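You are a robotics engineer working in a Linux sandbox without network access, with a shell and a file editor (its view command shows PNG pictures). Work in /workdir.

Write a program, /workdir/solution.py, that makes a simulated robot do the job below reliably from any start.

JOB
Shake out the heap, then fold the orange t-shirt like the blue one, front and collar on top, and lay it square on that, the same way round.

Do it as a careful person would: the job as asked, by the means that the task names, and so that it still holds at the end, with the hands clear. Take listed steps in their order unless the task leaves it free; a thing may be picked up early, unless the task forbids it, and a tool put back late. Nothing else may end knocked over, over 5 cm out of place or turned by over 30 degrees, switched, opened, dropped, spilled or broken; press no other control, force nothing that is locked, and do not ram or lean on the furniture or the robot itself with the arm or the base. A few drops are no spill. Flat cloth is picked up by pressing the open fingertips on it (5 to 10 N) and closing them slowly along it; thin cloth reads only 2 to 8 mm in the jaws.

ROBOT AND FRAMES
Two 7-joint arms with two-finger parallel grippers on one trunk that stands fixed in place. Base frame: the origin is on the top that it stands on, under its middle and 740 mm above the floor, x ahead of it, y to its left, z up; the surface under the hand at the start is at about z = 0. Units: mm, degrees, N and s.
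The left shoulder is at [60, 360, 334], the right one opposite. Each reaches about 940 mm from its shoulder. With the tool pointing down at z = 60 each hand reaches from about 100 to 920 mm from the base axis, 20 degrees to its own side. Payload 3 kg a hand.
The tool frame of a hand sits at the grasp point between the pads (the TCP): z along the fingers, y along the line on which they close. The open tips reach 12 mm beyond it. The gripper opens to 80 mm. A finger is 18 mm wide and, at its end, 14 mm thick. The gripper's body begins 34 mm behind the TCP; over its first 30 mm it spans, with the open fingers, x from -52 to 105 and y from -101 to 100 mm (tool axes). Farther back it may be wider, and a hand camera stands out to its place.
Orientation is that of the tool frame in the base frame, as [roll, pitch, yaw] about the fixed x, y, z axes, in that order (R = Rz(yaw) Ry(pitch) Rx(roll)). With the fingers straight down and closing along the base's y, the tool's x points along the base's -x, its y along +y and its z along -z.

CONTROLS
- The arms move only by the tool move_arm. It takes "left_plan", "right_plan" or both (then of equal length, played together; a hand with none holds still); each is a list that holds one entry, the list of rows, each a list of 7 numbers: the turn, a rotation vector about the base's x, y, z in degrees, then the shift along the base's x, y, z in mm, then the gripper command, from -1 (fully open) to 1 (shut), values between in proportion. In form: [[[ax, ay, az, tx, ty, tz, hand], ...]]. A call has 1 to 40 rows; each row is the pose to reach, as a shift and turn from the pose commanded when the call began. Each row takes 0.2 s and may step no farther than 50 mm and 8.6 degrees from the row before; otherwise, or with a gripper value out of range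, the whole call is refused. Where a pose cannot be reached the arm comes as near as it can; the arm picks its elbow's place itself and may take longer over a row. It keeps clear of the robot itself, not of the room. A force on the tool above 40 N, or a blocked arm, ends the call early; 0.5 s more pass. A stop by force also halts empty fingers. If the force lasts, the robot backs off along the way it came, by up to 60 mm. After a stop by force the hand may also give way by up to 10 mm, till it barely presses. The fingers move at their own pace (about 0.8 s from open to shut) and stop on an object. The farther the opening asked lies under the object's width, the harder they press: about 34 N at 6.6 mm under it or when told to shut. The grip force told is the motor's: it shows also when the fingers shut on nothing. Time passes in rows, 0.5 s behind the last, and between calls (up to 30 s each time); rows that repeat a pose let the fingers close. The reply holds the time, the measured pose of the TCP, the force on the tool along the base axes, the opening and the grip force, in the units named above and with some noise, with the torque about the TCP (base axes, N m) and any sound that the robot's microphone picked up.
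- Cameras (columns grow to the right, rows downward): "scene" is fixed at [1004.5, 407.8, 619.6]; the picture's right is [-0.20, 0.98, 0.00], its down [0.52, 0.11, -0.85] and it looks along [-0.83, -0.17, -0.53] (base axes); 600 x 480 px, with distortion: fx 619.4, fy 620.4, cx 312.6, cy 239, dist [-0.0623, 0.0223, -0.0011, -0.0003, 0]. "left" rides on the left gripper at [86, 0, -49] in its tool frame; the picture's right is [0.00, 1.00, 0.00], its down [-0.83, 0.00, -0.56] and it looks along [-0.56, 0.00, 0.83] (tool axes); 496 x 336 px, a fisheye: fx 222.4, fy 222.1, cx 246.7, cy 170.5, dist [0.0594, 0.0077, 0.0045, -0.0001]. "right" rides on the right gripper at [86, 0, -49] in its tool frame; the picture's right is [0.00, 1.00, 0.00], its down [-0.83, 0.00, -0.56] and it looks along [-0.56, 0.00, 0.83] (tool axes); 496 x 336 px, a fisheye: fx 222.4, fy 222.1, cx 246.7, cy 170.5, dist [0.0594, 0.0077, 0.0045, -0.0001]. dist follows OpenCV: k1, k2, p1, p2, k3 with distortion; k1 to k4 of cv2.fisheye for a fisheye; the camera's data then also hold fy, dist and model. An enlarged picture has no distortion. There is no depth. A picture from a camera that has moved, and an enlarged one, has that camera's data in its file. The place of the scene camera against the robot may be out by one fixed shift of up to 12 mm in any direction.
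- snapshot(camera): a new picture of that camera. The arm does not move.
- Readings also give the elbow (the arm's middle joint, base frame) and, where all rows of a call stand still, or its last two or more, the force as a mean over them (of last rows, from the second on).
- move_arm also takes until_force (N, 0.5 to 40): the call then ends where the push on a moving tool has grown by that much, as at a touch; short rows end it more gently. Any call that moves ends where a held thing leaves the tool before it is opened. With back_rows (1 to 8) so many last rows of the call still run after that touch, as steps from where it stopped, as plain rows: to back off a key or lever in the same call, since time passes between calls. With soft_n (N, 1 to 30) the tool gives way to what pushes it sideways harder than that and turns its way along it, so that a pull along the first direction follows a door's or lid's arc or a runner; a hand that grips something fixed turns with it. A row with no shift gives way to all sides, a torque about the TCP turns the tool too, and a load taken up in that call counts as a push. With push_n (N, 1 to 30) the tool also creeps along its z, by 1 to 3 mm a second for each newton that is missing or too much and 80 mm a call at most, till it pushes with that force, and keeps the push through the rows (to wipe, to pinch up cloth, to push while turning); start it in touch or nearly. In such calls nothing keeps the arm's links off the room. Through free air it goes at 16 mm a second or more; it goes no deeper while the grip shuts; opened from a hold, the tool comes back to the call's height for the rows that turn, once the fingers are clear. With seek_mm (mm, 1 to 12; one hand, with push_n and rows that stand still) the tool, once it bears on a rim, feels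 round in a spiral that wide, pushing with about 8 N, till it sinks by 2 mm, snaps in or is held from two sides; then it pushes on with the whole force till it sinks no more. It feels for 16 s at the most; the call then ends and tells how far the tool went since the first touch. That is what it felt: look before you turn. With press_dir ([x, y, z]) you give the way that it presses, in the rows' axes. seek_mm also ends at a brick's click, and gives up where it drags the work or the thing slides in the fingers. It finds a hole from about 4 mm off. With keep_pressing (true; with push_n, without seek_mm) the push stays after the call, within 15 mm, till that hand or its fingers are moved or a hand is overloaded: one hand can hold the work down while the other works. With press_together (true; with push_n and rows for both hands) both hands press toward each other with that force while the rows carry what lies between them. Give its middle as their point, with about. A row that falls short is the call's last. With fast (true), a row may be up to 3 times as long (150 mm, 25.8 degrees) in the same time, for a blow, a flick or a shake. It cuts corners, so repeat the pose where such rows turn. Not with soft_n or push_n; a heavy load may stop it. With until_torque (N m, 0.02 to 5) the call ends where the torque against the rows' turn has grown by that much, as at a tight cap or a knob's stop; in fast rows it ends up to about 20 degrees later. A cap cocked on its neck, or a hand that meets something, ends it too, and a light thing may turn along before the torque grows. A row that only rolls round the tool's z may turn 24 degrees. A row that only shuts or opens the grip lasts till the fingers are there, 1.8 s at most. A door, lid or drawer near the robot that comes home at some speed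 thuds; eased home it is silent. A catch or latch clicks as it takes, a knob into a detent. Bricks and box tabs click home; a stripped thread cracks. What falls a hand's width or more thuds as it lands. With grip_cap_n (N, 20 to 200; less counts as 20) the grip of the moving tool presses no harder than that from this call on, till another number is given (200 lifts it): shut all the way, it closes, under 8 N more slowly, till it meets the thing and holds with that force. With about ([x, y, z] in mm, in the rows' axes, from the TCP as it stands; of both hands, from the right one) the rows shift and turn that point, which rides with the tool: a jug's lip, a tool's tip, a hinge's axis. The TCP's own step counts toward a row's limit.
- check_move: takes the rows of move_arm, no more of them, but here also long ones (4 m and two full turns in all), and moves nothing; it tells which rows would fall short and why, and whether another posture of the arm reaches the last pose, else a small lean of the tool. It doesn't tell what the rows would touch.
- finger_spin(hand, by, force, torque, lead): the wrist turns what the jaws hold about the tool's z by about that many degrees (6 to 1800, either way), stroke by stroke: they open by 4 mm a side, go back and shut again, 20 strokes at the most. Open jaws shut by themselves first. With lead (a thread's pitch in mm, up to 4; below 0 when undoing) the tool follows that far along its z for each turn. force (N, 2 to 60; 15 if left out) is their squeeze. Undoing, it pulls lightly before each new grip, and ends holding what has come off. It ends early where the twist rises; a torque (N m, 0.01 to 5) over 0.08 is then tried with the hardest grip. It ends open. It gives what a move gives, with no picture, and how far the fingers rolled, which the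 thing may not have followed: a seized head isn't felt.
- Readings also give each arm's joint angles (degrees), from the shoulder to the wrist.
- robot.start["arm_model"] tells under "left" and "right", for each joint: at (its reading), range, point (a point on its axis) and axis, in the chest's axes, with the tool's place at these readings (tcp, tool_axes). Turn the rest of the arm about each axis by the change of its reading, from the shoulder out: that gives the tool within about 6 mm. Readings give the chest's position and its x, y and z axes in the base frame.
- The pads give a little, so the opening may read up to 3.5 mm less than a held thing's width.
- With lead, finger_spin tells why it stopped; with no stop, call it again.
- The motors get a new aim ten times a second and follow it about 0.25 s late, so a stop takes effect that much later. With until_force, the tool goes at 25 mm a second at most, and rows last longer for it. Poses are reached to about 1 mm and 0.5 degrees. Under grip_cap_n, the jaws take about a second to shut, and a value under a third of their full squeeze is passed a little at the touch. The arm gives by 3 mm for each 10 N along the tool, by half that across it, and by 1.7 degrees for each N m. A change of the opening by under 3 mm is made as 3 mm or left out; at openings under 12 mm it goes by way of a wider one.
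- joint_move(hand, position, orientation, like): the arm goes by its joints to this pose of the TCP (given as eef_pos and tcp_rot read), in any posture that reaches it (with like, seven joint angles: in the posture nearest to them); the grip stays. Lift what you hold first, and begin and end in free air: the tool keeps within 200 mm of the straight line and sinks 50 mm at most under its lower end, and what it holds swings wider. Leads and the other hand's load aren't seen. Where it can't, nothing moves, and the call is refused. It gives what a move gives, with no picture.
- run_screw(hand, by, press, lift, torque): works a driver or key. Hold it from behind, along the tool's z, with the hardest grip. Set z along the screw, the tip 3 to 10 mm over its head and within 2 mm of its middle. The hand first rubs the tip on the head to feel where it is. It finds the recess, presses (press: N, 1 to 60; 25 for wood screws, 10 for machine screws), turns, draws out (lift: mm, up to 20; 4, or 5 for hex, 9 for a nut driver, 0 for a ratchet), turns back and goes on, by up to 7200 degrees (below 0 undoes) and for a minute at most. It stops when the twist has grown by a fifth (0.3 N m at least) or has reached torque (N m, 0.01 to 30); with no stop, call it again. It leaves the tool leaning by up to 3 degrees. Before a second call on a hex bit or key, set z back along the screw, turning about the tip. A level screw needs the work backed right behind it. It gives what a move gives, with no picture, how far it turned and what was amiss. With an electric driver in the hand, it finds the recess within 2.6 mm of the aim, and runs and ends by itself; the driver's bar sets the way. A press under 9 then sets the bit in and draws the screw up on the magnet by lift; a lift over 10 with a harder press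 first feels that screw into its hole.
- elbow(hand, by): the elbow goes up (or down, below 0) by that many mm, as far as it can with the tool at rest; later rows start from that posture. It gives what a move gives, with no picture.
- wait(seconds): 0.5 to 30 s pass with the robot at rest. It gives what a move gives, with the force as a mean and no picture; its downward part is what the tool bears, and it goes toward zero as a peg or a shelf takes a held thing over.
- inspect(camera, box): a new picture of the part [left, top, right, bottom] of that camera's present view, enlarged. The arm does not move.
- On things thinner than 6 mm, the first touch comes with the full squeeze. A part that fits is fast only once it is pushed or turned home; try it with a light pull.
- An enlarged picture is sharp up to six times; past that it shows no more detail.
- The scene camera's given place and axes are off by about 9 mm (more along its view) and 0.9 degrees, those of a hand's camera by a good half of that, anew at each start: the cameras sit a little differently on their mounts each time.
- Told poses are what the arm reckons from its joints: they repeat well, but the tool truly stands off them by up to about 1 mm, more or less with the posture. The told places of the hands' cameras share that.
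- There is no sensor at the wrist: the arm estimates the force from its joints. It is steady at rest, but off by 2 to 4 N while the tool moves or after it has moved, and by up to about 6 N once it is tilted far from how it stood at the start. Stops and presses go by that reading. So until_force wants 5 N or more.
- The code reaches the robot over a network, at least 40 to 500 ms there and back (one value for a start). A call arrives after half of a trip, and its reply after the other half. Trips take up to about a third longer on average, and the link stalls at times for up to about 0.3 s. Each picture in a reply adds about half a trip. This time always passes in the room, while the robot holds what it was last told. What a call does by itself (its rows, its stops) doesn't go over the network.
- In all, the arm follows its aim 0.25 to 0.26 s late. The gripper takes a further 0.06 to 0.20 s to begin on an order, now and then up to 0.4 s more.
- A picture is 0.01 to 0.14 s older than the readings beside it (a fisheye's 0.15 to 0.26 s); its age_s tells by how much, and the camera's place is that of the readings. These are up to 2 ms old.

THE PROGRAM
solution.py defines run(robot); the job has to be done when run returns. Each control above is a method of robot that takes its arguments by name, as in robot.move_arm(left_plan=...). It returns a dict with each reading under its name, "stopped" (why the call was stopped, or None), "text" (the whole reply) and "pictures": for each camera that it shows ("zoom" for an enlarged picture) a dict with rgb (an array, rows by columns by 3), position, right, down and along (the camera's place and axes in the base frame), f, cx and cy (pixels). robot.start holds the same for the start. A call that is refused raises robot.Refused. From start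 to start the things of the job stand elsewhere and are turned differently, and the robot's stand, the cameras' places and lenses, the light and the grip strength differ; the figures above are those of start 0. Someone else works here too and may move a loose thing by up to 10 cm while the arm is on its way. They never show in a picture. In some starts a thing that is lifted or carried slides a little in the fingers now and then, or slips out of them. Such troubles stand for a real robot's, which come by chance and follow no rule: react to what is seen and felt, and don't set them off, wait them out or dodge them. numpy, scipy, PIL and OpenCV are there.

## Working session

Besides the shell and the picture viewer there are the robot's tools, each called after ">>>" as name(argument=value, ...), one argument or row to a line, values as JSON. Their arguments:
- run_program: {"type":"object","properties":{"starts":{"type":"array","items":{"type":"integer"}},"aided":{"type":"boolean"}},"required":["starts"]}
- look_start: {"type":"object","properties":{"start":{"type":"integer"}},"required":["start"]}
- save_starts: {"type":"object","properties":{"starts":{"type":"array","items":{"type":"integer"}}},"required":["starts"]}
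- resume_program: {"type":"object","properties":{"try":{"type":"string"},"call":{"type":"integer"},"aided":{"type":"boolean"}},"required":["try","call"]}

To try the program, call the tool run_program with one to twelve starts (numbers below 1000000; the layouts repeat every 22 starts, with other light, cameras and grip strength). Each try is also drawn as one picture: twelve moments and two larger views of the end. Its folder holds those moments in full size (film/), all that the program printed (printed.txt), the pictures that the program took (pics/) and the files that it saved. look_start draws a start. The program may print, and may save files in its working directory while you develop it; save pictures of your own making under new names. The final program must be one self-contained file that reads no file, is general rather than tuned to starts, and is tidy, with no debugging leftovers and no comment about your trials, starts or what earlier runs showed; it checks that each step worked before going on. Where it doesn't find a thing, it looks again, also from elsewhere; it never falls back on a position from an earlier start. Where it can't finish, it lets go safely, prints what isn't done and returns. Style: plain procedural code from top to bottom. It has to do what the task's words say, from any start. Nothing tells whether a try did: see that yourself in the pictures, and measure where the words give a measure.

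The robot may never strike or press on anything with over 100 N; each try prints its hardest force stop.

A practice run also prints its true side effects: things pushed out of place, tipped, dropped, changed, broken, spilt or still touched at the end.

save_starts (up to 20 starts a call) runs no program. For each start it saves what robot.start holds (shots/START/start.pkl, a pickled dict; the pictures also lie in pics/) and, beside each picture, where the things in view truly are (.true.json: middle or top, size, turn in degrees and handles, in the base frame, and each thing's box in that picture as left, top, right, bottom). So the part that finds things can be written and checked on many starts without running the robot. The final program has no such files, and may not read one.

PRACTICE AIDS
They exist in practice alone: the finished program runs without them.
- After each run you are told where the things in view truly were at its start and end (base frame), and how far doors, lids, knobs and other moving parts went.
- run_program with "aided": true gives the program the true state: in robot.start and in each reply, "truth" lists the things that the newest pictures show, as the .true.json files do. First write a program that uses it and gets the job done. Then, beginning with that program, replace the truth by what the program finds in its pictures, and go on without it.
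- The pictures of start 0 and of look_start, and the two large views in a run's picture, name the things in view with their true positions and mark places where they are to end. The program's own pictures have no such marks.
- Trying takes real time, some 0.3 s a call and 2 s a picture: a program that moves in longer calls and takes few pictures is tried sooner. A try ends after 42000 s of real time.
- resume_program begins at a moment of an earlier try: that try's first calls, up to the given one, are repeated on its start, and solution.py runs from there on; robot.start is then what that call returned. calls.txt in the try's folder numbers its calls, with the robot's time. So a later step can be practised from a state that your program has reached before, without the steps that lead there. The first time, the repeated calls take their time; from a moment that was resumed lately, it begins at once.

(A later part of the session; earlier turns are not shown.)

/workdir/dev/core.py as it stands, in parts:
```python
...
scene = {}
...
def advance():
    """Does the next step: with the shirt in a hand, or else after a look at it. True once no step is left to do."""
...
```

```bash
cd /workdir && sed -n 800,1170p dev/core.py
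```

```text
        rise(h)


def lift(goals, speed):
    """Peels the held shirt off what it lies on and takes it to these poses. It must not drag over the pile."""
    start, end = (np.mean([flat(poses[h]) for h in goals]) for poses in (now, goals))
    along, choices = scene["shirt"] - start, []
    for peel in (1.2, 0.8, 0.4, 0) if off_pile(start + along * np.arange(3)).min() < -10 else (0.4, 0):
        middle = start + peel * along * np.array([0.2, 0.75, 1, 0.5, 0]) + (end - start) * np.array([0, 0, 0, 0.5, 1])
        for share in np.array([[0, 0.1, 0.4, 0.7, 1], [0.2, 0.7, 1, 1, 1]]):
            ways = {}
            for h, goal in goals.items():
                first, last = flat(now[h]) - start + 1e-6, flat(goal) - end + 1e-6
                ways[h] = now[h] + np.outer(share, goal - now[h])
                z = now[h][2] + (goal[2] - now[h][2]) * np.array([0.15, 0.5, 1, 1, 1])
                ways[h][:, :3] = in_space(middle + first * (last / first) ** share, z)
            choices.append((min(room(rows_through(ways, speed), now)[1:].min(), -2), ways))
    go(max(choices, key=lambda c: c[0])[1], speed)
    check_hold(goals)


def pile_at(goal, ease=1):
    miss, askew = goal[0] - scene["pile"][0], np.angle(goal[1] / scene["pile"][1], deg=True)
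    return abs(miss) <= ease * PILE_SLACK and abs(askew) <= ease * PILE_SKEW


def pushing_left(pile, goal):
    """About how far the pile has yet to be pushed, square to its sides. A push from close by an arm counts for more."""
    miss = local(pile, goal[0])
    legs = np.array([miss.real, 1j * miss.imag]) * pile[1]
    behind = pile[0] + np.array([[0, legs[0]], [legs[1], 0]]) - 190 * unit(legs) + np.linspace(0, legs, 20)[:, None]
    cramp = over(250 - np.minimum(*(abs(behind - s) for s in SHOULDER.values()))).mean(0)
    return ((1 + cramp / 40) @ abs(legs)).min() + 5 * over(abs(np.angle(goal[1] / pile[1], deg=True)) - 10)


def push_pile(goal):
    """Slides the pile toward this frame by one push, low against a side. False if it is as near as it needs to be.

    The hand leans back, so that only its fingertips touch, and steers the pile along an arc.
    Where it has to lean aside as well, it pushes with its fingers together.
    """
    pile, loaded, choices = scene["pile"], scene["lay"][0] == "folded", []
    if pile_at(goal):
        return False
    miss, askew = local(pile, goal[0]), np.angle(goal[1] / pile[1], deg=True)
    share, z = np.r_[0, 0, 0, np.linspace(0, 1, 4)], np.r_[140, 40, [18] * 5]
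    postures = (1, 22, 0), (1, 30, 15), (-1, 14, 10 + 30 * loaded), (1j, 18 + 20j, 70), (-1j, 18 - 20j, 70)
    for ahead, steer, h, (facing, lean, cost) in itertools.product(1j ** np.arange(4), (0, -7, 7, -14, 14), HANDS, postures):
        longest, opening = (110, 2) if lean.imag else (210, 80)
        far = max((miss / ahead).real / np.ceil(abs(miss) / longest + 0.01), min(4 * (abs(askew) - 10), 80), 25)
        turn = share * np.clip(askew + steer, -far / 5, far / 5) * opening / 80
        middle, back = place(pile, ahead * far * share * heading(turn / 2)), -ahead * pile[1] * heading(turn)
        after = middle[-1], pile[1] * heading(turn[-1])
        gain = pushing_left(pile, goal) - pushing_left(after, goal)
        if gain <= 0 and abs(askew) <= 1.5 * PILE_SKEW:
            continue
        yaw = yaw_for(h, pile[0] + 120 * back[0], facing * back[0]) + turn
        behind = 103 + 9 * abs(ahead.real) + np.array([35, 25, 25, 0, 0, 0, 0])
        way = pose(middle + back * behind, z + abs(lean.imag) / 8, yaw, lean * back, opening)
        spare = min(room({h: way}, mind_pile=False).min(), 25)
        cost += awkward(h, flat(way) + 6 * lean_of(way)).max() / 3 + abs(pile[0] - SHOULDER[h]) / 100 + abs(steer)
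        cost += (1.5 + 2 * loaded) * abs(lean_of(leaned(h, way) - way))[1:].max()
        cost += 2 * over(outside(scene["table"], middle[-1]) + 85) - (0.6 + 120 / far) * gain + luck(15)
        if spare > -12:
            choices.append((spare - 5 * over(-spare) - cost, h, way, after, back[-1]))
    if not choices and pile_at(goal, 1.5):
        return False
    if not choices:
        raise RuntimeError("no room to push the pile")
    _, h, way, after, back = max(choices, key=lambda c: c[0])
    travel({h: way[0]})
    scene.setdefault("home", pile)
    go({h: way[1]}, anyway=True)
    go({h: way[2:]}, 12, may_stop=True, anyway=True)
    scene["pile"], stopped = (after[0] + flat(now[h] - way[-1]), after[1]), now["reply"]["stopped"]
    away = now[h] + pose(back * np.array([25, 45]), np.array([0, 120]), 0)
    away[1, 6] = 80
    go({h: away}, anyway=True)
    if loaded:
        scene["shirt"] = scene["pile"][0]
    else:
        follow_pile([view_of(scene["pile"][0])])
    if stopped:
        raise RuntimeError(stopped)
    return True


def recover(trusted):
    """After a hitch: opens the hands and lifts them clear. A trusted one that holds the shirt up keeps it."""
    now["reply"] = now["robot"].wait(seconds=0.5)
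    take_bearings(HANDS)
    keeper = [h for h in trusted if holds(h, 1.5) and now[h][2] > 120][:1]
    holders = [] if keeper else list(filter(holds, HANDS))
    for h in HANDS:
        try:
            if h in keeper:
                scene["shirt"] = flat(now[h])
            elif h not in holders and (now[h][6] == 0 or now[h][2] < 120):
                go({h: pose(flat(now[h]), now[h][2] + np.zeros(3), now[h][3], lean_of(now[h]), 34)}, anyway=True)
                rise(h)
            if h == HANDS[-1]:
                set_down(holders)
        except (RuntimeError, now["robot"].Refused) as hitch:
            print("while letting go:", hitch)


# ---------------------------------------------------------------- choosing places

def luck(amount, shape=None):
    """Chance, which grows with each hitch in a row, so that a step that failed is done another way."""
    return now["dice"].uniform(0, amount * scene["hitches"], shape)


def awkward(h, p):
    """How hard it is for this hand to work at p."""
    reach = abs(p - SHOULDER[h])
    cramped = over(310 - reach) + 2 * over(280 - reach) + 3 * over(260 - abs(p - SHOULDER[OTHER[h]]))
    return cramped + over(reach - 680) + over(170 - np.real(p))


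def pair_cost(frame, spot):
    """How hard it is to work with the left hand at this spot of the frame and the right one opposite."""
    askew = abs(np.angle(frame[1], deg=True))
    return awkward("left", place(frame, spot)) + awkward("right", place(frame, np.conj(spot))) + askew / 4


def off_track(p):
    """How far p lies from the pile on all of its way to where it is needed."""
    shifts = [0] if pile_at(scene["needed"]) else np.linspace(0, scene["needed"][0] - scene["pile"][0], 6)
    return np.min([off_pile(p - shift) for shift in shifts], 0)


def crowding(frame, half, *off_things):
    """The cost of a cloth of this half outline reaching against the arms, over the table's edge or onto these things."""
    free = [-outside(scene["table"], GRID) - 5] + [abs(GRID - s) - 105 for s in SHOULDER.values()]
    free += [off(GRID) - 15 for off in off_things]
    rim = even_outline(mirrored(half))[0]
    points = place((frame[0][:, None], frame[1][:, None]), np.r_[rim[::4], (rim[::12] + rim.mean()) / 2, rim.mean()])
    depth = over(-value_at(np.min(free, 0), points)).max(1)
    return 5 * depth + depth**2 / 4


def spots(xs, ys, angles, lengths=0):
    """Every combination of a place, a direction and a length."""
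    return [a.ravel() for a in np.meshgrid(xs[:, None] + 1j * ys, heading(angles), lengths)]


def best_lay(hands, frame, laid, cost, drop, span=0, halt=999):
    """The cheapest candidate for a lay that leaves the arms room: its index and the way of the hands.

    frame is where the shirt's free end comes to lie, pointing away from the hands, laid is how far they have room
    to draw back and drop how high they begin.
    """
    for k in np.argsort(cost)[:1600].reshape(-1, 40):
        away, far = frame[1][k, None], laid[k, None]
        back = np.minimum(far, [-20, -65, 25, -20, 5, 110, halt, 999])
        z = (drop + 0 * laid)[k, None] - back + [95, 95, 95, 50, 0, 0, 0, 0]
        z = np.maximum(z * (np.arange(8) < 7), 30 if halt < 999 else 45)
        spans = span - over(span - HEM_SPAN) * np.array([0, 0, 0, 0, 0, 0.7, 1, 1])
        angle = pair_angle(away * (1j if len(hands) == 2 else -SIDE[hands[0]]))
        ways = holding(hands, frame[0][k, None] - away * back, z, angle, spans)
        spare = (room(ways, PARK) + [0, 10, 10, 0, 0, 0, 0, 0]).min(-1)
        if spare.max() > 6:
            best = np.argmin(cost[k] + over(20 - spare) + 1e4 * (spare <= 6))
            return k[best], {h: way[best] for h, way in ways.items()}
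    raise RuntimeError("no room to lay the shirt")


# ---------------------------------------------------------------- shaking out

def shake_and_lay(ways):
    """Lifts the held shirt, shakes it and lays its free end out flat; the hands keep their hold."""
    scene["lay"] = None, None
    travel({})
    lift({h: way[0] for h, way in ways.items()}, 90)
    go({h: way[[2, 1] * 3 + [0] * 5] for h, way in ways.items()}, 135)
    go({h: way[3:-1] for h, way in ways.items()})
    scene["shirt"] = np.mean([flat(way[4:]) for way in ways.values()])
    check_hold(ways)


def lay_in_line(h, drop, far):
    """Lays the shirt that hangs from this hand in a line, with its lowest tip toward the other hand.

    Gives how much farther that tip lies than this drop should put it, a spot just inside it and the way inward there.
    """
    end, away, laid = spots(np.arange(160, 401, 20), SIDE[h] * np.arange(20, 261, 20),
                            -90 * SIDE[h] + np.arange(-45, 46, 7.5), far)
    frame = (end + away * laid, away)
    cost = crowding(frame, [370 - far + 70j, -30 - far + 70j], off_track) / 2 + 2 * awkward(OTHER[h], place(frame, 336 - far))
    cost += awkward(h, end) / 2 + abs(frame[0] - 280 + 50j * SIDE[h]) / 3
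    k, ways = best_lay([h], frame, laid, cost, drop)
    shake_and_lay(ways)
    line = part_of(frame, k)
    shirt = glance(line[0])
    if shirt is None:
        raise RuntimeError("the shirt is out of sight")
    tip = outermost(shirt, line, -80, 1, 220)
    return local(line, tip).real, *just_inside(shirt, tip)


def toward_trunk(lengths, aside):
    """Candidates for a lay with both hands that ends before the trunk: frames, lengths and costs."""
    end, away, laid = spots(np.arange(110, 321, 15), np.arange(-aside, aside + 1, 15), np.arange(-45, 46, 7.5), lengths)
    return (end + away * laid, away), laid, lengths.max() - laid + 0.15 * pair_cost((end, away), 130j)


def look_ahead(lay):
    """What the two hands that hold the shirt see of its laid end, each on its side; the strip between is filled in."""
    q, hand = local(lay, GRID), local(lay, flat(now["left"]))
    grid = place(lay, q.real + 1j * np.where(q.imag > 0, 1, -1) * np.maximum(abs(q.imag), 45))
    left, right = (from_above(corrected(p), height(grid) + 4, grid) for p in snap(HANDS))
    colours = np.where(q.imag[..., None] * hand.imag > 0, left, right)
    colours[q.real < hand.real + 25] = np.nan
    return find_shirt(colours)


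def lay_by_tips(span):
    """Lays out what hangs below the two held tips; gives the frame of that and what the hands see of it."""
    frame, laid, cost = toward_trunk(np.array([120, 135, 150]), 90)
    cost += crowding(frame, [28, 28 + 150j, -90 + 170j, -190 + 170j], off_track) + pair_cost(frame, -30 + 128j)
    cost += 2 * abs(np.angle(frame[1], deg=True)) + abs(frame[0].imag) / 2
    k, ways = best_lay(HANDS, frame, laid, cost, TIPS_DROP, span)
    shake_and_lay(ways)
    return part_of(frame, k), look_ahead(part_of(frame, k))


def lay_way(frame, size=190, span=2 * GRIP_ASIDE, rolls=None):
    """The two hands' way that lays the folded shirt of this length on a pile in this frame, collar first.

    Where one wrist has to lean toward the collar to reach, both do. That holds the cloth back, so they stop short.
    """
    origin, direction = np.asarray(frame[0])[..., None], np.asarray(frame[1])[..., None]
    share = np.array([1, 1, 1, 0.5, 0, 0])
    along = size * (share - 0.5) + [42, 42, -8, 14, 35, 18]
    z = scene["pile_top"] + size * share + [33, -7, -27, 16, 64, 50]
    ways = holding(HANDS, origin + direction * along, z, pair_angle(direction / 1j), span + 3, rolls)
    ways = {h: way + pose(0, 0, 0, -direction * np.array([0, 0, 0, 3, 8, 10])) for h, way in ways.items()}
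    tilt = np.max([(lean_of(leaned(h, way) - way) / direction).real for h, way in ways.items()], 0)
    return {h: way + pose(tilt * direction, 0, 0, 0.85 * tilt * direction) for h, way in ways.items()}


def remoteness(pile):
    """How hard it is for the hands to reach the far end of a pile in this frame."""
    return sum(over(abs(place(pile, -75 - 70j * SIDE[h]) - SHOULDER[h]) - 790) ** 2 / 20 for h in HANDS)


def plan_hem_lay():
    """The best lay by the hem (its frame, its length and the hands' way), and where it needs the pile.

    The shirt lies either clear of the pile or with its neck on the pile's middle.
    The cost tells how well the hands will then get at sleeves, hem, waist and pile.
    """
    frame, laid, cost = toward_trunk(np.arange(HEM_ROOM - 45, HEM_ROOM + 1, 15), 180)
    half, pile = [-55, 8 + 72j, -35 + 195j, -85 + 220j, -170 + 195j, -250 + 145j], scene["pile"]
    cost += pair_cost(frame, -160 + 62j) + pair_cost(frame, -40 + 62j) - 0.4 * (HEM_ROOM - laid)
    cost += sum(4 * over(315 - abs(place(frame, -328 + 62j * SIDE[h]) - SHOULDER[h])) for h in HANDS)
    for sleeve in (-102 + 170j, -102 - 170j):
        cost += np.minimum(*(awkward(h, place(frame, sleeve)) for h in HANDS))
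    beside = crowding(frame, half, off_pile) + 1.3 * over(35 - off_pile(frame[0])) + remoteness(pile)
    beside += 20 * over(3 - room(lay_way(pile)).min())
    turned = -heading(np.clip(np.angle(-pile[1], deg=True), -40, 40))
    slide = abs(place(frame, 15) - pile[0])
    upon = crowding(frame, half) + PILE_COST + remoteness((place(frame, 15), turned))
    upon += slide / 2 + 3 * over(300 * abs(turned - pile[1]) - slide - 80)
    upon += (slide > PILE_SLACK) * (SLIDE_COST + 10 * over(outside(scene["table"], place(frame, 15)) + 90))
    best = np.argsort(cost + np.minimum(beside, upon))[:400]
    frame, on_pile = (frame[0][best], frame[1][best]), (upon < beside)[best]
    grips = holding(HANDS, place(frame, -332 + 12 * on_pile), 0, pair_angle(1j * frame[1]), 2 * GRIP_ASIDE)
    cost = (cost + np.minimum(beside, upon))[best] + 12 * over(6 - pinch_room(grips, 28, frame[1]))
    cost += on_pile * 10 * over(10 - room(lay_way((place(frame, 15), turned))).min(-1))
    k, ways = best_lay(HANDS, frame, laid[best], cost, HEM_DROP + scene["pile_top"] * on_pile, HEM_SPAN, 220)
    return (part_of(frame, k), laid[best][k], ways), (place(frame, 15)[k], turned) if on_pile[k] else pile


def lay_by_hem(grips, inward, lay, laid, ways):
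    """Takes the hem's corners and lays the whole shirt out with its collar away from the robot."""
    pinch(grips, 28, inward)
    scene.setdefault("home", scene["pile"])
    shake_and_lay(ways)
    taut = HEM_DROP - 22 - 0.7 * height(place(lay, -35), 5)
    back = min(laid - 12, taut)
    ends = holding(HANDS, place(lay, -np.array([back, laid])), 30, pair_angle(1j * lay[1]), HEM_SPAN)
    for h, (end, last) in ends.items():
        lean = lean_of(leaned(h, last))
        ends[h] = pose(flat(end), 20 + 0.42 * abs(lean), end[3], lean)
    go(ends)
    let_go(HANDS, -lay[1], 24, min(laid - 12 - back, 48))
    scene["lay"] = "by the hem", lay


def best_grip(h, spot, inward):
    """A grip for this spot, across the inward direction if there is room for that, and its margin."""
    grips = holding([h], spot, 0, GRIP_ANGLES)
    spare = pinch_room(grips, 40)
    k = np.argmax(np.minimum(spare, 20) - abs(GRIP_ANGLES - 90) / 30 + 5 * abs((heading(GRIP_ANGLES) / inward).real))
    return {h: grips[h][k]}, spare[k]


def take(hands, spot, inward):
    """Pinches this spot with the first of these hands that has room; gives that hand."""
    for h in hands:
        grip, spare = best_grip(h, spot, inward)
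        if spare > 0:
            pinch(grip, 40)
            return h
    raise RuntimeError("the shirt is out of reach")


def just_inside(shirt, tip):
    """A spot on the cloth just inside this point of its outline, and the direction that leads there."""
    inward = unit(GRID[shirt["mask"] & (abs(GRID - tip) < 45)].mean() - tip)
    return tip + 24 * inward, inward


def outermost(shirt, frame, around, outward, within):
    """The outline's outermost point near this place of the frame."""
    points = local(frame, shirt["edge"][0])
    return shirt["edge"][0][np.argmax((points / outward).real - 100 * over(abs(points - around) - within))]


def best_fit(shirt, model, directions):
    frame = fits(shirt["edge"], model, directions, 1)[0]
    return matched(shirt["edge"], model, frame).mean(), frame


def face_up(shirt, around):
    return np.sum(abs(shirt["print"] - around) < 70) * CELL**2 > 600


def edge_along(shirt, frame, start, direction):
    """How far the cloth reaches from a point of the frame in this direction."""
    steps = np.arange(0, 400.0)
    on_cloth = value_at(shirt["mask"], place(frame, start + direction * steps))
    return steps[on_cloth.argmin()]


def pair_grips(shirt, frame, asides, inset):
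    """Grips for both hands at these places across the frame, just inside the far edge, and their inward direction."""
    left, right = (place(frame, 1j * s - 70 - inset + edge_along(shirt, frame, 1j * s - 70, 1)) for s in asides)
    return holding(HANDS, (left + right) / 2, 0, pair_angle(left - right), abs(left - right)), 1j * unit(left - right)


def hem_fit(shirt, lay):
    return best_fit(shirt, pattern(HEM), lay[1] * heading(np.arange(-36, 37, 3)))


def flat_hem(shirt, lay):
    """The grips for the hem's corners and their inward direction, if the hem lies flat there; else None."""
    share, frame = hem_fit(shirt, lay)
    if share < 0.78 or area(shirt["mask"]) < 46500:
        return None
    asides = [side * (np.clip(edge_along(shirt, frame, -24, 1j * side), 125, 160) - 18) for side in (1, -1)]
    grips, inward = pair_grips(shirt, frame, asides, 32)
    return (grips, inward) if pinch_room(grips, 28, inward) > -3 else None


def nearest_first(spot):
    return sorted(HANDS, key=lambda h: awkward(h, spot) + abs(spot - SHOULDER[h]) / 20)


def take_tip(shirt, far_from):
    """Takes the shirt by the point of its outline that lies farthest from this one and is a sound place to pinch."""
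    points, normals = shirt["edge"]
    inside = points - 24 * normals
    unsound = over(outside(scene["table"], points) + 30) + 3 * over(40 - abs(off_pile(inside) - 5))
    unsound += np.minimum(*(awkward(h, inside) for h in HANDS))
    spot, inward = just_inside(shirt, points[np.argmax(abs(points - far_from) - unsound + luck(40, len(points)))])
    take(nearest_first(spot), spot, inward)
```

```bash
cd /workdir && sed -n 1170,1542p dev/core.py
```

```text
def take_sleeve(shirt, frame, crosswise):
    """Takes the shirt that lies in this frame by a sleeve. Taken crosswise, it will come to lie the other side up."""
    choices = []
    for h in HANDS:
        side = 1j * SIDE[h] * (-1 if crosswise else 1)
        spot, inward = just_inside(shirt, outermost(shirt, frame, -120 + 185 * side, side, 70))
        choices.append((min(best_grip(h, spot, inward)[1], 20) + abs(local(frame, spot).imag) / 5, h, spot, inward))
    _, h, spot, inward = max(choices, key=lambda c: c[0])
    take([h], spot, inward)


def pass_on(h):
    """Lays out the shirt that hangs from this hand and takes its lowest tip. If both then hold a tip, goes on with both.

    A shirt that hangs short is not held by a tip and lands in a heap; it is laid again from lower down and drawn out.
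    """
    excess, spot, inward = lay_in_line(h, TIP_DROP, 270)
    if excess < -15:
        _, spot, inward = lay_in_line(h, TIP_DROP + max(excess, -130) - 40, 330)
    elif best_grip(OTHER[h], spot, inward)[1] > 0:
        return spread(take([OTHER[h]], spot, inward))
    set_down([h])
    take(nearest_first(spot), spot, inward)


def spread(newest):
    """Trades the two held tips for the corners that hang lowest, till the hem lies flat before the hands."""
    span = TIPS_SPAN
    for trades in range(4):
        lay, shirt = lay_by_tips(span)
        if shirt is None:
            break
        if hem_fit(shirt, lay)[0] > 0.75:
            set_down(HANDS)
            return scene.update(lay=("by two tips", lay))
        points = local(lay, shirt["edge"][0])
        blunt = value_at(cv2.filter2D(shirt["mask"].astype("f4"), -1, disc(60) / disc(60).sum()), shirt["edge"][0])
        corner = np.argmax(points.real + 0.3 * abs(points.imag) - 9 * over(-105 - points.real) - 200 * blunt)
        h = HANDS[int(points[corner].imag < 0)]
        spot, inward = just_inside(shirt, shirt["edge"][0][corner])
        if trades == 3 or best_grip(h, spot, inward)[1] <= 0:
            break
        set_down([h])
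        newest = take([h], spot, inward)
        between = np.hypot(TIPS_DROP + points[corner].real - 24, span / 2 + abs(points[corner].imag))
        span = np.clip(between - 30, 200, TIPS_SPAN)
    set_down([OTHER[newest]])


# ---------------------------------------------------------------- folding

def widths(shirt, frame, places):
    """How far the cloth reaches to the left and to the right at these places of its length."""
    return np.array([[edge_along(shirt, frame, t, 1j * side) for t in places] for side in (1, -1)])


def top_of(shirt, lay):
    """The frame of a shirt that was laid by its hem, and whether it lies flat."""
    model = pattern(TOP + [-165 + 170j, -175 + 143j, -330 + 143j])
    model = part_of(model, (abs(model[0].imag) < 110) | (model[0].real < -180))
    _, frame = best_fit(shirt, model, lay[1] * heading(np.arange(-6, 7, 2)))
    shoulders = matched(shirt["edge"], model, frame)[model[0].real > -58].mean()
    return frame, shoulders > 0.55 and widths(shirt, frame, (-90, -120)).max(1).min() > 155


def pair(left, right, z=0):
    """Poses of the two shut hands at these places."""
    return holding(HANDS, (left + right) / 2, z, pair_angle(left - right), abs(left - right))


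def page_turn(start, goal, last, highest):
    """Places and heights along a half circle that ends so high above what lies at the goal."""
    sweep = np.linspace(0, np.pi, 7)[1:]
    z = np.interp(sweep, [0, np.pi], [height(start, 5) + 18, height(goal) + last])
    return start + (goal - start) * (1 - np.cos(sweep)) / 2, z + min(0.39 * abs(goal - start), highest) * np.sin(sweep)


def turn_flap(choices, inward):
    """Pinches an edge and turns it inward like a page. False if there is no room for that.

    A choice is a cost and one move (start, goal, lean) for each hand that takes part.
    """
    best = (-np.inf, None, None)
    for cost, moves in sorted(choices, key=lambda c: c[0]):
        if best[0] > 5 - cost:
            break
        for hands, *angles in itertools.product((HANDS, HANDS[::-1]), *[pair_angle(inward * np.array([1j, -1j]))] * len(moves)):
            grips, ways, effort = {}, {}, 0
            for h, angle, (start, goal, lean) in zip(hands, angles, moves):
                yaw = angle - 90 - 90 * SIDE[h]
                lean *= 1 if (lean / heading(yaw)).real > 0 else 0.6
                grips[h], ways[h] = pose(start, 0, yaw, lean), pose(*page_turn(start, goal, 30, 60), yaw, lean)
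                effort += abs(angle - 90) / 50 + awkward(h, start) / 20 + abs(start - SHOULDER[h]) / 100
            spare = min(pinch_room(grips, 28, inward), room(ways).min(), 20)
            if spare > -5:
                best = max(best, (spare - 5 * over(-spare) - cost - effort / len(moves), grips, ways), key=lambda c: c[0])
    _, grips, ways = best
    if grips is None:
        return False
    pinch(grips, 28, inward)
    go(ways)
    check_hold(grips)
    let_go(grips, inward, 30, 8, 15)
    return True


def fold_side(shirt, frame, side):
    """Folds a side across the back by its sleeve and its corner of the hem, or draws a folded sleeve farther in.

    A sleeve that looks short has a pleat in it, and one beside the pile has to climb it: both go the farther.
    """
    inward, sleeves = -1j * side * frame[1], []
    reaches, opposite = np.min([widths(shirt, frame, CHEST + off)[::side] for off in (-8, 8)], 0)
    line = FOLD_LINE + 5 * (opposite.max() < 135)
    for along, reach in zip(CHEST, reaches):
        for short in (0, 18, 36) if reach > 180 else (0, -10) if reaches.max() > 135 else (18, 30, 0):
            aside = reach - 32 - short
            if reaches.max() > 135:
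                far = 2 * (aside + 2 - line) + 0.35 * over(217 - reach) + 0.25 * height(place(frame, along))
                cost = 0.5 * abs(short) + over(abs(along + 90) - 15)
            else:
                far, cost = 2 * (reach + 6 - line), 0.2 * abs(short - 18)
            start = place(frame, along + 1j * side * aside)
            cost += reaches.max() - reach + 2 * over(outside(scene["table"], start) + 40)
            if reach > 0.85 * reaches.max():
                sleeves.append((cost, start, start + far * (inward + 0.04 * frame[1])))
    hem = near_end(shirt, frame, [110 * side], 34)[0].real
    aside = min(edge_along(shirt, frame, hem, 1j * side), 150) - 32
    choices = [(cost + 60, [(*sleeve, 0)]) for cost, *sleeve in sleeves]
    if hem < -270 and aside > 95:
        corner = place(frame, hem + 1j * side * np.array([aside, 2 * HEM_LINE - aside]))
        choices += [(cost + lean / 4, [(*sleeve, lean * frame[1]), (*corner, 0)])
                    for cost, *sleeve in sleeves for lean in (0, 20)]
    return turn_flap(choices, inward)


def fold_corner(shirt, frame, side, hem):
    """Lays a corner of the hem toward the hem's middle."""
    corner = outermost(shirt, frame, hem + 40 + 130j * side, unit(-0.6 + 1j * side), 90)
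    start = corner + 34 * just_inside(shirt, corner)[1]
    goal = place(frame, hem + 22 + 1j * (10 * side + local(frame, corner).imag / 4))
    return turn_flap([(up, [(start + up * frame[1], goal + up * frame[1], 0)]) for up in (0, 15, 30)], -1j * side * frame[1])


def near_end(shirt, frame, asides, inset):
    """Places in the frame, at these distances from its middle, so far inside the end that is toward the robot."""
    return np.array([1j * s - 100 + inset - edge_along(shirt, frame, 1j * s - 100, -1) for s in asides])


def slope_length(frame):
    """How much longer than it looks from above the shirt is for lying with its neck on the pile."""
    return 0.3 * height(frame[0])


def fold_hem(shirt, frame, hem):
    """Pinches the hem's ends, with the flaps that lie on them, and lays it up to the collar."""
    choices, crease = [], slope_length(frame) - HALF
    for inset in range(30, 106, 15):
        left, right = widths(shirt, frame, hem + inset + np.array([-10, 0, 10])).mean(1)
        for shift in (0, -6, 6):
            span = max(left + right - 34, 124)
            ends = hem + inset + 1j * ((left - right) / 2 + shift + np.array([0.5, -0.5]) * span)
            start, goal = place(frame, np.array([ends.mean(), 2 * crease - hem - inset - 14 + 1j * shift]))
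            grips = pair(*place(frame, ends))
            ways = holding(HANDS, *page_turn(start, goal, 38, 150), pair_angle(1j * frame[1]), span + 2)
            spare = min(pinch_room(grips, 28, frame[1]), room(ways).min(), 4)
            choices.append((5 * spare - inset - 2 * abs(shift), spare, grips, ways))
    _, spare, grips, ways = max(choices, key=lambda c: c[0])
    if spare < -8:
        raise RuntimeError("the hem is out of reach")
    pinch(grips, 28, frame[1])
    go(ways)
    check_hold(HANDS)
    let_go(HANDS, frame[1], 28)
    scene["shirt"] = place(frame, -100)


def turn_over(shirt, frame, end):
    """Clamps the folded shirt's fold with both hands, lifts it and lays it front up on the pile.

    The jaws are tilted: one finger stands on the shirt while the other skims the table behind it and scoops up all
    layers. The hands keep their distance and, where they can, their roll, so that the cloth between them stays smooth.
    """
    if off_pile(frame[0]) > 0:
        follow_pile([view_of(scene["pile"][0])])
    left, right = widths(shirt, frame, end + np.array([20, 30, 40])).mean(1)
    asides = (left - right) / 2 + np.array([1, -1]) * (np.clip((left + right) / 2 - 18, 62, GRIP_ASIDE) - 8)
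    ends = near_end(shirt, frame, asides, 0) + [8j, -8j]
    size = slope_length(frame) - ends.real.mean() - 2
    span, angle = abs(ends[0] - ends[1]), pair_angle((ends[0] - ends[1]) * frame[1])
    inset = max([24] + [mm for mm in range(26, 39, 2) if off_pile(place(frame, ends + mm + 14)).min() > 19])
    start, inward = place(frame, ends.mean() + inset), heading(angle - 90)
    grips = {h: grip + pose(0, 0, 0, -6 * inward) for h, grip in holding(HANDS, start, 0, angle, span, ROLLS).items()}
    first, last = pinch_room(grips, 46, inward), room(lay_way(scene["pile"], size, span, ROLLS[..., None])).min(-1)
    easy = [(abs(flat(grips[h]) - SHOULDER[h]) - 300) / 14 - 5 * scene["hitches"] for h in HANDS]
    cramp = over(ROLLS - easy).sum(0) * (1 + 2 * scene["hitches"])
    change = (ROLLS[:, None] - ROLLS[..., None]) ** 2
    cost = (over(10 - first) ** 2 + 2 * ROLLS.max(0) + 6 * cramp)[:, None] + over(10 - last) ** 2 + 2 * change.sum(0)
    first, last = np.unravel_index((cost + luck(10, cost.shape)).argmin(), cost.shape)
    pinch({h: grip[first] for h, grip in grips.items()}, 46, inward, least=4.6, force=25, depth=1.1)
    scene["lay"] = None, None
    up = holding(HANDS, start + inward * np.array([0, 22, 34]), np.array([70, 140, size + 55]), angle, span + 3, ROLLS[:, first])
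    ways = lay_way(scene["pile"], size, span, ROLLS[:, last])
    share = np.linspace(0.25, 1, 4)
    middle = start + 34 * inward * (1 - share) + share * (flat(ways["left"][0] + ways["right"][0]) / 2 - start)
    rolls = ROLLS[:, [first]] * (1 - share) + ROLLS[:, [last]] * share
    there = holding(HANDS, middle, ways["left"][0, 2], angle + share * (ways["right"][0, 3] - angle), span + 3, rolls)
    go({h: np.vstack([up[h], there[h]]) for h in HANDS})
    follow_pile([corrected(p) for p in snap(HANDS)])
    scene["shirt"] = scene["pile"][0]
    go(lay_way(scene["pile"], size, span, ROLLS[:, last]))
    check_hold(HANDS)
    go({h: now[h] + pose(0, 0, 0, opening=15) for h in HANDS}, anyway=True)
    let_go(HANDS, -scene["pile"][1], 50, 12, 25)
    scene["lay"] = "folded", None


def squared(shirt, frame):
    """The frame, set anew on the top and the middle of a shirt whose sides are folded in."""
    top = np.mean([edge_along(shirt, frame, aside - 100, 1) for aside in (40j, -40j)]) - 100
    left, right = np.median(widths(shirt, frame, np.arange(-50, -171, -15)), 1)
    return place(frame, top + 0.5j * (left - right)), frame[1]


def fold(shirt, frame):
    """Does the next fold of the shirt that lies face down in this frame. False if it no longer lends itself to that."""
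    end = np.median(near_end(shirt, frame, (-35, 0, 35), 0).real)
    reaches = widths(shirt, frame, CHEST)
    scene["folds"] += not scene["hitches"]
    if end > -140 or np.median(reaches, 1).min() < 45 or scene["folds"] > 9:
        return False
    wide = [side for side, reach in zip((1, -1), reaches) if (reach + np.clip(reaches.sum(0) - 175, 0, 14)).max() > 118]
    if end < -250 and scene["folds"] <= 4 and any(fold_side(shirt, frame, side) for side in wide):
        return True
    if reaches.sum(0).max() > 210:
        return False
    if end > -250:
        turn_over(shirt, frame, end)
        return True
    hem = widths(shirt, frame, end + np.arange(15, 90, 10)).max(1)
    flared = [side for side, reach in zip((1, -1), hem) if reach > 98 + 10 * scene["corners"]]
    if scene["corners"] < 2 and any([fold_corner(shirt, frame, side, end) for side in flared]):
        scene["corners"] += 1
    else:
        frame = squared(shirt, frame)
        scene["lay"] = "face down", frame
        hem = near_end(shirt, frame, (-58, -35, 35, 58), 0).real
        fold_hem(shirt, frame, min(hem.max(), np.median(hem) + 18) + 10 * scene["hitches"])
    return True


def side_places(shirt, frame):
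    """How far from the frame's origin the shirt's four sides run, and how far their outermost points reach."""
    sides = frame[1] * 1j ** np.arange(4)[:, None]
    reaches, facing = ((shirt["edge"][0] - frame[0]) / sides).real, (shirt["edge"][1] / sides).real
    return np.nanmedian(np.where(facing > 0.7 * facing.max(1, keepdims=True), reaches, np.nan), 1), reaches.max(1)


def folded_frame(shirt):
    """The frame in the middle of the folded shirt, square to its sides."""
    chords = unit(np.roll(shirt["edge"][0], 10) - shirt["edge"][0]) / scene["pile"][1]
    frame = shirt["middle"], scene["pile"][1] * unit((chords**4).mean()) ** 0.25
    return place(frame, side_places(shirt, frame)[0] @ 1j ** np.arange(4) / 2), frame[1]


def wrinkles(shirt, frame):
    """How steeply light and shade change on the folded shirt's front, in percent per mm, leaving out changes of colour."""
    front = ~grown(~shirt["mask"], 13) & (abs(GRID - shirt["print"].mean() - PRINT * frame[1]) > 72)
    slopes = np.nan_to_num(np.gradient(cv2.GaussianBlur(shirt["colours"], (0, 0), 1.3), CELL, axis=(0, 1)))[:, front]
    tints = slopes[..., 1:] - slopes[..., :1]
    of_tints = np.linalg.lstsq(tints.reshape(-1, 2), slopes[..., 0].ravel(), rcond=None)[0]
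    return 100 * np.percentile(np.r_[np.hypot(*(slopes[..., 0] - tints @ of_tints)), 0], 90)


def ovality(shirt):
    """How far (0 to 1) the round print is out of round, as it is where a crease runs across it."""
    spokes = shirt["print"] - shirt["print"].mean()
    squares = spokes[abs(spokes) < 55] ** 2
    return abs(squares.sum()) / (abs(squares).sum() + 1e-9)


def faults(shirt, frame, slack):
    """What is amiss with the folded shirt in this frame, by more than slack."""
    runs, reaches = side_places(shirt, frame)
    size, edges = reaches - FOLDED_BOX, side_places(shirt, scene["pile"])[1] - FOLDED_BOX
    if not face_up(shirt, frame[0]):
        return ["its front is not on top"]
    collar = local(frame, shirt["print"].mean()) + PRINT - reaches[0]
    excess = {"its size differs from the blue one's": abs(size[:2] + size[2:]).max() - 21,
              "a part of it sticks out": (reaches - runs).max() - 15,
              "it is not smooth": 10 * (wrinkles(shirt, frame) - 1.75 - 0.3 * scene["refolds"]),
              "its front is creased": 100 * ovality(shirt) - 16.5,
              "its collar is out of place": max(abs(collar.real), abs(collar.imag)) - 17,
              "it lies askew": 2 * (abs(np.angle(frame[1] / scene["pile"][1], deg=True)) - 8),
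              "it lies off the pile's edges": max(abs(edges).max() - 20, shirt["blue beside"] / 40 - 10)}
    return [fault for fault, amount in excess.items() if amount > slack]


def keep_folded(shirt, pile_below):
    """Checks the folded shirt; True if it is to stay so. From then on, it tells where the pile is that it hides.

    pile_below is the pile's frame within the shirt's, once the shirt has been kept.
    """
    frame = folded_frame(shirt)
    if pile_below:
        scene["pile"] = place(frame, pile_below[0]), frame[1] * pile_below[1]
    scene["faults"] = faults(shirt, frame, 8 if pile_below else 0)
    if scene["faults"] and now["reply"]["time"] < LAST_START:
        print("folding it anew:", "; ".join(scene["faults"]))
        scene.update(lay=(None, None), refolds=scene["refolds"] + 1)
        return False
    scene["lay"] = "folded", (local(frame, scene["pile"][0]), scene["pile"][1] / frame[1])
    return True


# ---------------------------------------------------------------- the job

def advance():
    """Does the next step: with the shirt in a hand, or else after a look at it. True once no step is left to do."""
    if shut_hands():
        return pass_on(shut_hands()[0])
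    shirt = look() if scene["shirt"] is not None else None
    if shirt is None:
        scene["shirt"] = survey(now["dice"].uniform(-12, 12) if "camera_error" in scene else 0)
        return False
    how, frame = scene["lay"] if scene["hitches"] < 3 or scene["lay"][0] == "folded" else (None, None)
    if how == "by two tips" and (grips := flat_hem(shirt, frame)):
        plan, scene["needed"] = plan_hem_lay()
        if not push_pile(scene["needed"]):
            lay_by_hem(*grips, *plan)
        return False
    if how == "by the hem":
        frame, lies_flat = top_of(shirt, frame)
        wrong_side = face_up(shirt, place(frame, -PRINT))
        if wrong_side or not lies_flat:
            return take_sleeve(shirt, frame, wrong_side)
        how = "face down"
        scene.update(lay=(how, frame), folds=0, corners=0)
    if how == "face down" and fold(shirt, frame):
        return False
    if how == "folded" and keep_folded(shirt, frame):
        return not push_pile(scene.get("home", scene["pile"]))
    scene["faults"] = ["it is not folded"]
    scene["needed"] = plan_hem_lay()[1]
    if scene["hitches"] or off_track(shirt["edge"][0]).min() < 15 or not push_pile(scene["needed"]):
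        take_tip(shirt, place(scene["pile"], -400) if how == "folded" else shirt["middle"])
    return False


def run(robot):
    scene.clear()
    scene.update(shirt=None, lay=(None, None), hitches=0, refolds=0, faults=["it was not found"])
    now.clear()
    now.update(robot=robot, reply=robot.start, dice=np.random.default_rng(0))
    take_bearings(HANDS)
    finished = False
    while not finished and scene["hitches"] < 8 and now["reply"]["time"] < (TIME_LIMIT if scene["lay"][0] else LAST_SHAKE):
        try:
            finished = advance()
            scene["hitches"] = 0
        except (RuntimeError, robot.Refused) as hitch:
            print("step broken off:", hitch)
            scene["hitches"] += 1
            recover([h for h in HANDS if f"{h} hand" not in str(hitch) and scene["hitches"] < 2])
    if not finished:
        recover([])
    if scene["faults"]:
        print("Not done with the orange t-shirt:", "; ".join(scene["faults"]))
    else:
        print("The orange t-shirt lies folded on the blue one.")
    if "home" in scene and abs(scene["home"][0] - scene["pile"][0]) > 2 * PILE_SLACK:
        print("Not done: the pile is not back in its place.")
```

```bash
cd /workdir && cat /tmp/x2.py; echo ------; cat dev/xr.py; echo -----; head -c 1500 /tmp/pre_1351.py
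```

```text
pinch = real_pinch
def after():
    sh = look(); fr = folded_frame(sh); runs, reaches = side_places(sh, fr)
    print('size', (reaches[:2] + reaches[2:]).round(), 'jut', (reaches - runs).round(), 'wr', wrinkles(sh, fr), 'edges', (side_places(sh, scene["pile"])[1] - FOLDED_BOX).round(), 'askew', np.angle(fr[1] / scene["pile"][1], deg=True), faults(sh, fr, 0))
    k = (np.arange(400) - 200) * 0.75; g = place(scene["pile"], -k[:, None] - 1j * k); c = (g - GRID[0, 0]) / CELL
    im = cv2.remap(np.nan_to_num(sh["colours"]), c.imag.astype("f4"), c.real.astype("f4"), cv2.INTER_CUBIC)
    cv2.imwrite("z.png", np.clip(np.exp(im) * 1.4, 0, 255).astype("u1")[..., ::-1])
------

_T0 = time.time(); _K = [0]
_go, _pinch = go, pinch
def go(ways, *a, **k):
    try: _go(ways, *a, **k)
    finally:
        R = now["reply"]
        for h in ways:
            ax = tool_axes(now[h])
            print(f"  t={R['time']:.1f} r={time.time()-_T0:.0f} {h[0]} zc {now[h][2]:.1f} z {R[h+'_eef_pos'][2]} F {(ax @ R[h+'_wrist_force']).round(1)} T {(ax @ R[h+'_torque']).round(2)} op {R[h+'_opening']} {R['stopped'] or ''}"[:220])
def shot(h, tag):
    _K[0] += 1; cv2.imwrite(f"x_{_K[0]:02d}{tag}.png", now["robot"].snapshot(camera=h)["pictures"][h]["rgb"][..., ::-1])
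class Done(Exception): pass
def run(robot):
    scene.update(_S); now.update(robot=robot, reply=robot.start, dice=np.random.default_rng(0)); take_bearings(HANDS)
    print({h: now[h].round(1) for h in HANDS}, [robot.start[h + "_opening"] for h in HANDS])
    try:
        fold(_SH, scene["lay"][1]); after()
    except Done: pass
    except Exception: print(traceback.format_exc()[-900:])
def after(): pass
def real_pinch(grips, *a, **kw):
    """the real pinch for the hands that are still open, without its approach"""
    global travel, go
    t, g = travel, go
    def skip(*a, **k):
        global go
        go = g
    travel, go = (lambda *a: None), skip
    try: _pinch({h: p for h, p in grips.items() if h not in shut_hands()}, *a, **kw)
    finally: travel = t
-----

import pickle, zlib, time, traceback
_S, _SH, _CAM = pickle.loads(zlib.decompress(b"x\x9c\xed\xd4k\x8cTg\x1d\xc0a\xf6\n\xb4\x84RBh\xd3\x88\xd9Z\xad\xd4X(\xb61\xa4\x90\xee\x84\xb5\x1d\xe3\xca=|@%tvw\x86Y\xdc\xddYggE6 X.\x0534jO1\xb4J\x1a\xef\xf5K\x13Q\x8b\xa98\xd6\xa4\xd8\x16(\x84\x82\xd5JSL\xa3\x92P\xa3\xf5\x1e\xd3\x8a\xb3\x17\n\x14\x90\xdb\xcc\xee\xbe\xfa<\x1f\xf6\xcc\x999\x97\xff\xbe\xf3;\xb3\xb6\xfa\xa1\xdb\xaaG\xf4Y\x1dM\xce\x8fiN\xb4'\xb3\x89\xa5\xc9l6\x93\x8d\xf2\x13;\xba\xdb;WNY\xda\x9c\xc9&\xa7\xb4w\xb7\xe5Z\x13\xd9lbe\x94\x1f\xb34\x9bl\xcett\xe5\xb2\xdd\xcd\xb9\xe8\xc1(_\xd3wd\x94\x1f\xd9\xd1\xd2\x7f\xc8\x83Q\xe3\x88\rQCESt\x7f\xb4 \x9a\xdcX\xd1X\xd9X\xbb1J\xd7\xe4kZr+;\x93\xbd'U\xa6\xa6G\x9b7\xf5\x7f^\x95\xaf\x98\x19\xcd\x993\xe7#'\x8a\xfa\xfe4\x8e\xc8EM\x9b\x1b\xee\xdd\xfd\xa7\xec\xfe\x15\xd3~]\x98p(\xf1\x93\xc7\x17\xfd\xbb~\xfe\xe2Og\xfe\xf6\xee1?\x9d\xf8\xc8\x1b\x87v\xbc\xb9\xa7\xf0\xa9\xbb\xdf\xbbc\xc93\x07\xea\x9b\xba\x17~\xf1\x86\x19\xcf\x16F\xff\xe3\xcbU\x8d\xdd\xd5\xb1\x1b\xeb\xf7L\xff\xe5\xeac\x85\x85\xdb\x92\x93R\xdbkc\xcb\xff|\xf0\xdb\xcf<\x7f\xb8p\xed\xfa\xab\x1b\xfe\xf5\xd4\x8b\xf5\xbfH\xfd5\xfb\xfe\x9d_-D\xc5\xdb\xe4Gu\xb6\xb6%\x97\xe62\x9dQ\xba2_\xdb\xd5\x9chKd\x8b#\xa6\xc7\x9e9dz\xfc\xd9#6\x8c\xdaU\xdb|\xf5\xd1\xc4\x87b\xd1\xc6\xe2Q\xf9\xea\xdeKE\xe9\xeb\x8b\xe7V5O\xfb\xe0\x05N\x1e7\xe1\xce\x17n}\xb5aM,\xfb\xc4\x91\x1bf\xccK\xf4_\xa4x\xf6M\r\xe3&\xddtp\xee}\x9f?^\xb8\xf7\xe9\xaa\x1d3\x1a\x8f\x16\xfa>\xdaX\\\xec\\\xa2\xa9\xf7\x16\xd5\xe9\x91\xbd\x8b\
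```

```bash
cd /workdir && ls -d */07[5-9]* 07[5-9]* 2>/dev/null | head -30; for d in $(ls -d */07[6-9]* 2>/dev/null); do echo == $d; stat -c '%y' $d/printed.txt; tail -n 14 $d/printed.txt | cut -c1-200; done
```

```text
runs/075_start1342
runs/075_start1345
runs/075_start1347
runs/075_start1348
runs/075_start1349
runs/075_start1350
runs/075_start1351
runs/075_start1355
runs/075_start1358
runs/075_start1359
runs/075_start1362
runs/075_start1363
runs/076_start1351
runs/077_start1351
runs/078_start1351
runs/079_start1351
== runs/076_start1351
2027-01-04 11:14:22.027254889 +0000
{'left': array([355.1, 160.8,  18.9, -65.2,  -3.8,   0.8,   0. ]), 'right': array([391.2,  25.8,  60.2, 114.1,   3.9, -15.8,  46.2])} [6.1, 46.2]
  t=313.0 r=1756 r zc 19.4 z 20.3 F [ 0.7  0.  -4.6] T [-0.02 -0.29 -0.03] op 46.0 
  t=315.2 r=1797 r zc 17.9 z 19.8 F [-1.2  2.4 -5.6] T [0.08 0.09 0.12] op 4.6 
  t=316.6 r=1829 r zc 22.1 z 22.2 F [ 1.4 -0.7 -1.2] T [-0.08 -0.27 -0.08] op 46.0 
  t=319.4 r=1882 r zc 19.4 z 20.1 F [-0.3 -0.5 -4.3] T [-0.21 -0.24 -0.19] op 46.0 
  t=321.6 r=1923 r zc 17.1 z 19.3 F [-0.6  2.9 -8.7] T [ 0.1  -0.18  0.01] op 6.9 
== runs/077_start1351
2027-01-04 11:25:04.174544663 +0000
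  t=313.0 r=77 r zc 19.4 z 20.3 F [ 0.7  0.  -4.6] T [-0.02 -0.29 -0.03] op 46.0 
  t=315.0 r=112 r zc 16.8 z 19.1 F [-1.3  2.4 -7.4] T [-0.16  0.07 -0.04] op 4.6 
  t=316.2 r=132 r zc 21.0 z 20.6 F [ 1.  -0.6 -1.9] T [-0.21 -0.17 -0.12] op 46.0 
  t=318.9 r=176 r zc 19.4 z 20.5 F [-1.2 -0.4 -4.1] T [-0.   -0.08  0.05] op 45.9 
  t=321.4 r=228 r zc 16.4 z 19.1 F [-0.9  2.2 -7.5] T [ 0.08 -0.23  0.02] op 5.0 
  t=324.2 r=272 l zc 257.0 z 255.2 F [ 1.6 -0.8 -0.4] T [-0.16 -0.17 -0.05] op 6.0 
  t=324.2 r=272 r zc 257.0 z 257.0 F [ 1.2 -0.9  0.4] T [-0.13 -0.13 -0.09] op 4.6 
  t=328.3 r=328 l zc 90.8 z 88.9 F [-2.2 -1.4  0.9] T [-0.25  0.11 -0.06] op 5.4 
  t=328.3 r=328 r zc 90.8 z 90.4 F [1.4 0.2 0.6] T [-0.1  -0.12 -0.02] op 4.3 
  t=333.9 r=390 l zc 90.8 z 88.8 F [-2.  -0.9  0.9] T [-0.2   0.11 -0.08] op 15.4 
  t=333.9 r=390 r zc 90.8 z 90.6 F [ 1.3 -0.4  0.7] T [-0.1  -0.1   0.01] op 15.4 
  t=336.0 r=405 l zc 200.8 z 199.4 F [ 0.8 -0.4  1.2] T [-0.17 -0.17 -0.03] op 50.4 
  t=336.0 r=405 r zc 200.8 z 200.2 F [ 2.1 -0.1  0.1] T [-0.14 -0.25 -0.22] op 50.4 
size [211. 189.] jut [ 6.  5. 13. 11.] wr 2.287148 edges [ 4. 12.  8.  5.] askew 5.789032882523007 ['it is not smooth']
== runs/078_start1351
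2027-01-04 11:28:26.638733022 +0000
{'left': array([355.1, 160.8,  18.9, -65.2,  -3.8,   0.8,   0. ]), 'right': array([391.2,  25.8,  60.2, 114.1,   3.9, -15.8,  46.2])} [6.1, 46.2]
  t=312.9 r=83 r zc 21.4 z 21.7 F [ 0.9  0.5 -3.8] T [-0.12 -0.36 -0.07] op 46.0 
  t=314.9 r=126 r zc 17.0 z 19.5 F [-1.1  3.  -9.1] T [-0.18 -0.06 -0.17] op 6.9 
== runs/079_start1351
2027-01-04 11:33:22.503821711 +0000
{'left': array([355.1, 160.8,  18.9, -65.2,  -3.8,   0.8,   0. ]), 'right': array([391.2,  25.8,  60.2, 114.1,   3.9, -15.8,  46.2])} [6.1, 46.2]
  t=311.6 r=52 r zc 25.4 z 25.0 F [ 0.7 -0.2 -1. ] T [-0.07  0.01  0.03] op 46.2 
  t=312.9 r=71 r zc 21.4 z 21.3 F [ 1.1 -0.3 -1.3] T [-0.25 -0.   -0.14] op 46.2 
  t=314.9 r=103 r zc 15.9 z 15.9 F [ 0.6  0.2 -0.7] T [-0.35 -0.04 -0.14] op 0.0 
  t=316.1 r=121 r zc 21.4 z 21.0 F [ 0.5 -0.5 -1.1] T [-0.13 -0.04 -0.1 ] op 45.8 
  t=318.1 r=154 r zc 15.9 z 15.9 F [ 1.7 -0.1 -3.8] T [-0.15 -0.27  0.22] op 0.0 stopped in row 7 (right hand): the force on the tool passed its limit at 48 N (the readings are from after the stop); t
```

```bash
cd /workdir && cat > /tmp/x5.py <<'EOF'

_measure = after
def after():
    global LAST_START
    _measure()
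    LAST_START = 0
    print("home", scene.get("home"), "pile", scene["pile"])
    for k in range(5):
        if time.time() - _T0 > 1500:
            return print("guard: stopping")
        if advance():
            return print("finished", scene["faults"], "pile", scene["pile"])
EOF
cat dev/core.py /tmp/pre_1351.py dev/xr.py /tmp/x2.py /tmp/x5.py > solution.py && OP=7 timeout 120 python3 dev/dummy.py 2>&1 | tail -15 | cut -c1-200
```

```text
  t=100.0 r=1 l zc 40.0 z 40.0 F [0. 0. 0.] T [0. 0. 0.] op 80.0 
  t=100.0 r=1 l zc 18.0 z 18.0 F [0. 0. 0.] T [0. 0. 0.] op 80.0 
  t=100.0 r=1 l zc 138.0 z 138.0 F [0. 0. 0.] T [0. 0. 0.] op 80.0 
  t=100.0 r=1 l zc 40.0 z 40.0 F [0. 0. 0.] T [0. 0. 0.] op 80.0 
  t=100.0 r=1 l zc 18.0 z 18.0 F [0. 0. 0.] T [0. 0. 0.] op 80.0 
  t=100.0 r=1 l zc 138.0 z 138.0 F [0. 0. 0.] T [0. 0. 0.] op 80.0 
  t=100.0 r=2 l zc 40.0 z 40.0 F [0. 0. 0.] T [0. 0. 0.] op 80.0 
  t=100.0 r=2 l zc 18.0 z 18.0 F [0. 0. 0.] T [0. 0. 0.] op 80.0 
  t=100.0 r=2 l zc 138.0 z 138.0 F [0. 0. 0.] T [0. 0. 0.] op 80.0 
  t=100.0 r=2 l zc 40.0 z 40.0 F [0. 0. 0.] T [0. 0. 0.] op 80.0 
  t=100.0 r=2 l zc 18.0 z 18.0 F [0. 0. 0.] T [0. 0. 0.] op 80.0 
  t=100.0 r=2 l zc 138.0 z 138.0 F [0. 0. 0.] T [0. 0. 0.] op 80.0 
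  t=100.0 r=2 l zc 40.0 z 40.0 F [0. 0. 0.] T [0. 0. 0.] op 80.0 
  t=100.0 r=2 l zc 18.0 z 18.0 F [0. 0. 0.] T [0. 0. 0.] op 80.0 
  t=100.0 r=2 l zc 138.0 z 138.0 F [0. 0. 0.] T [0. 0. 0.] op 80.0 
```

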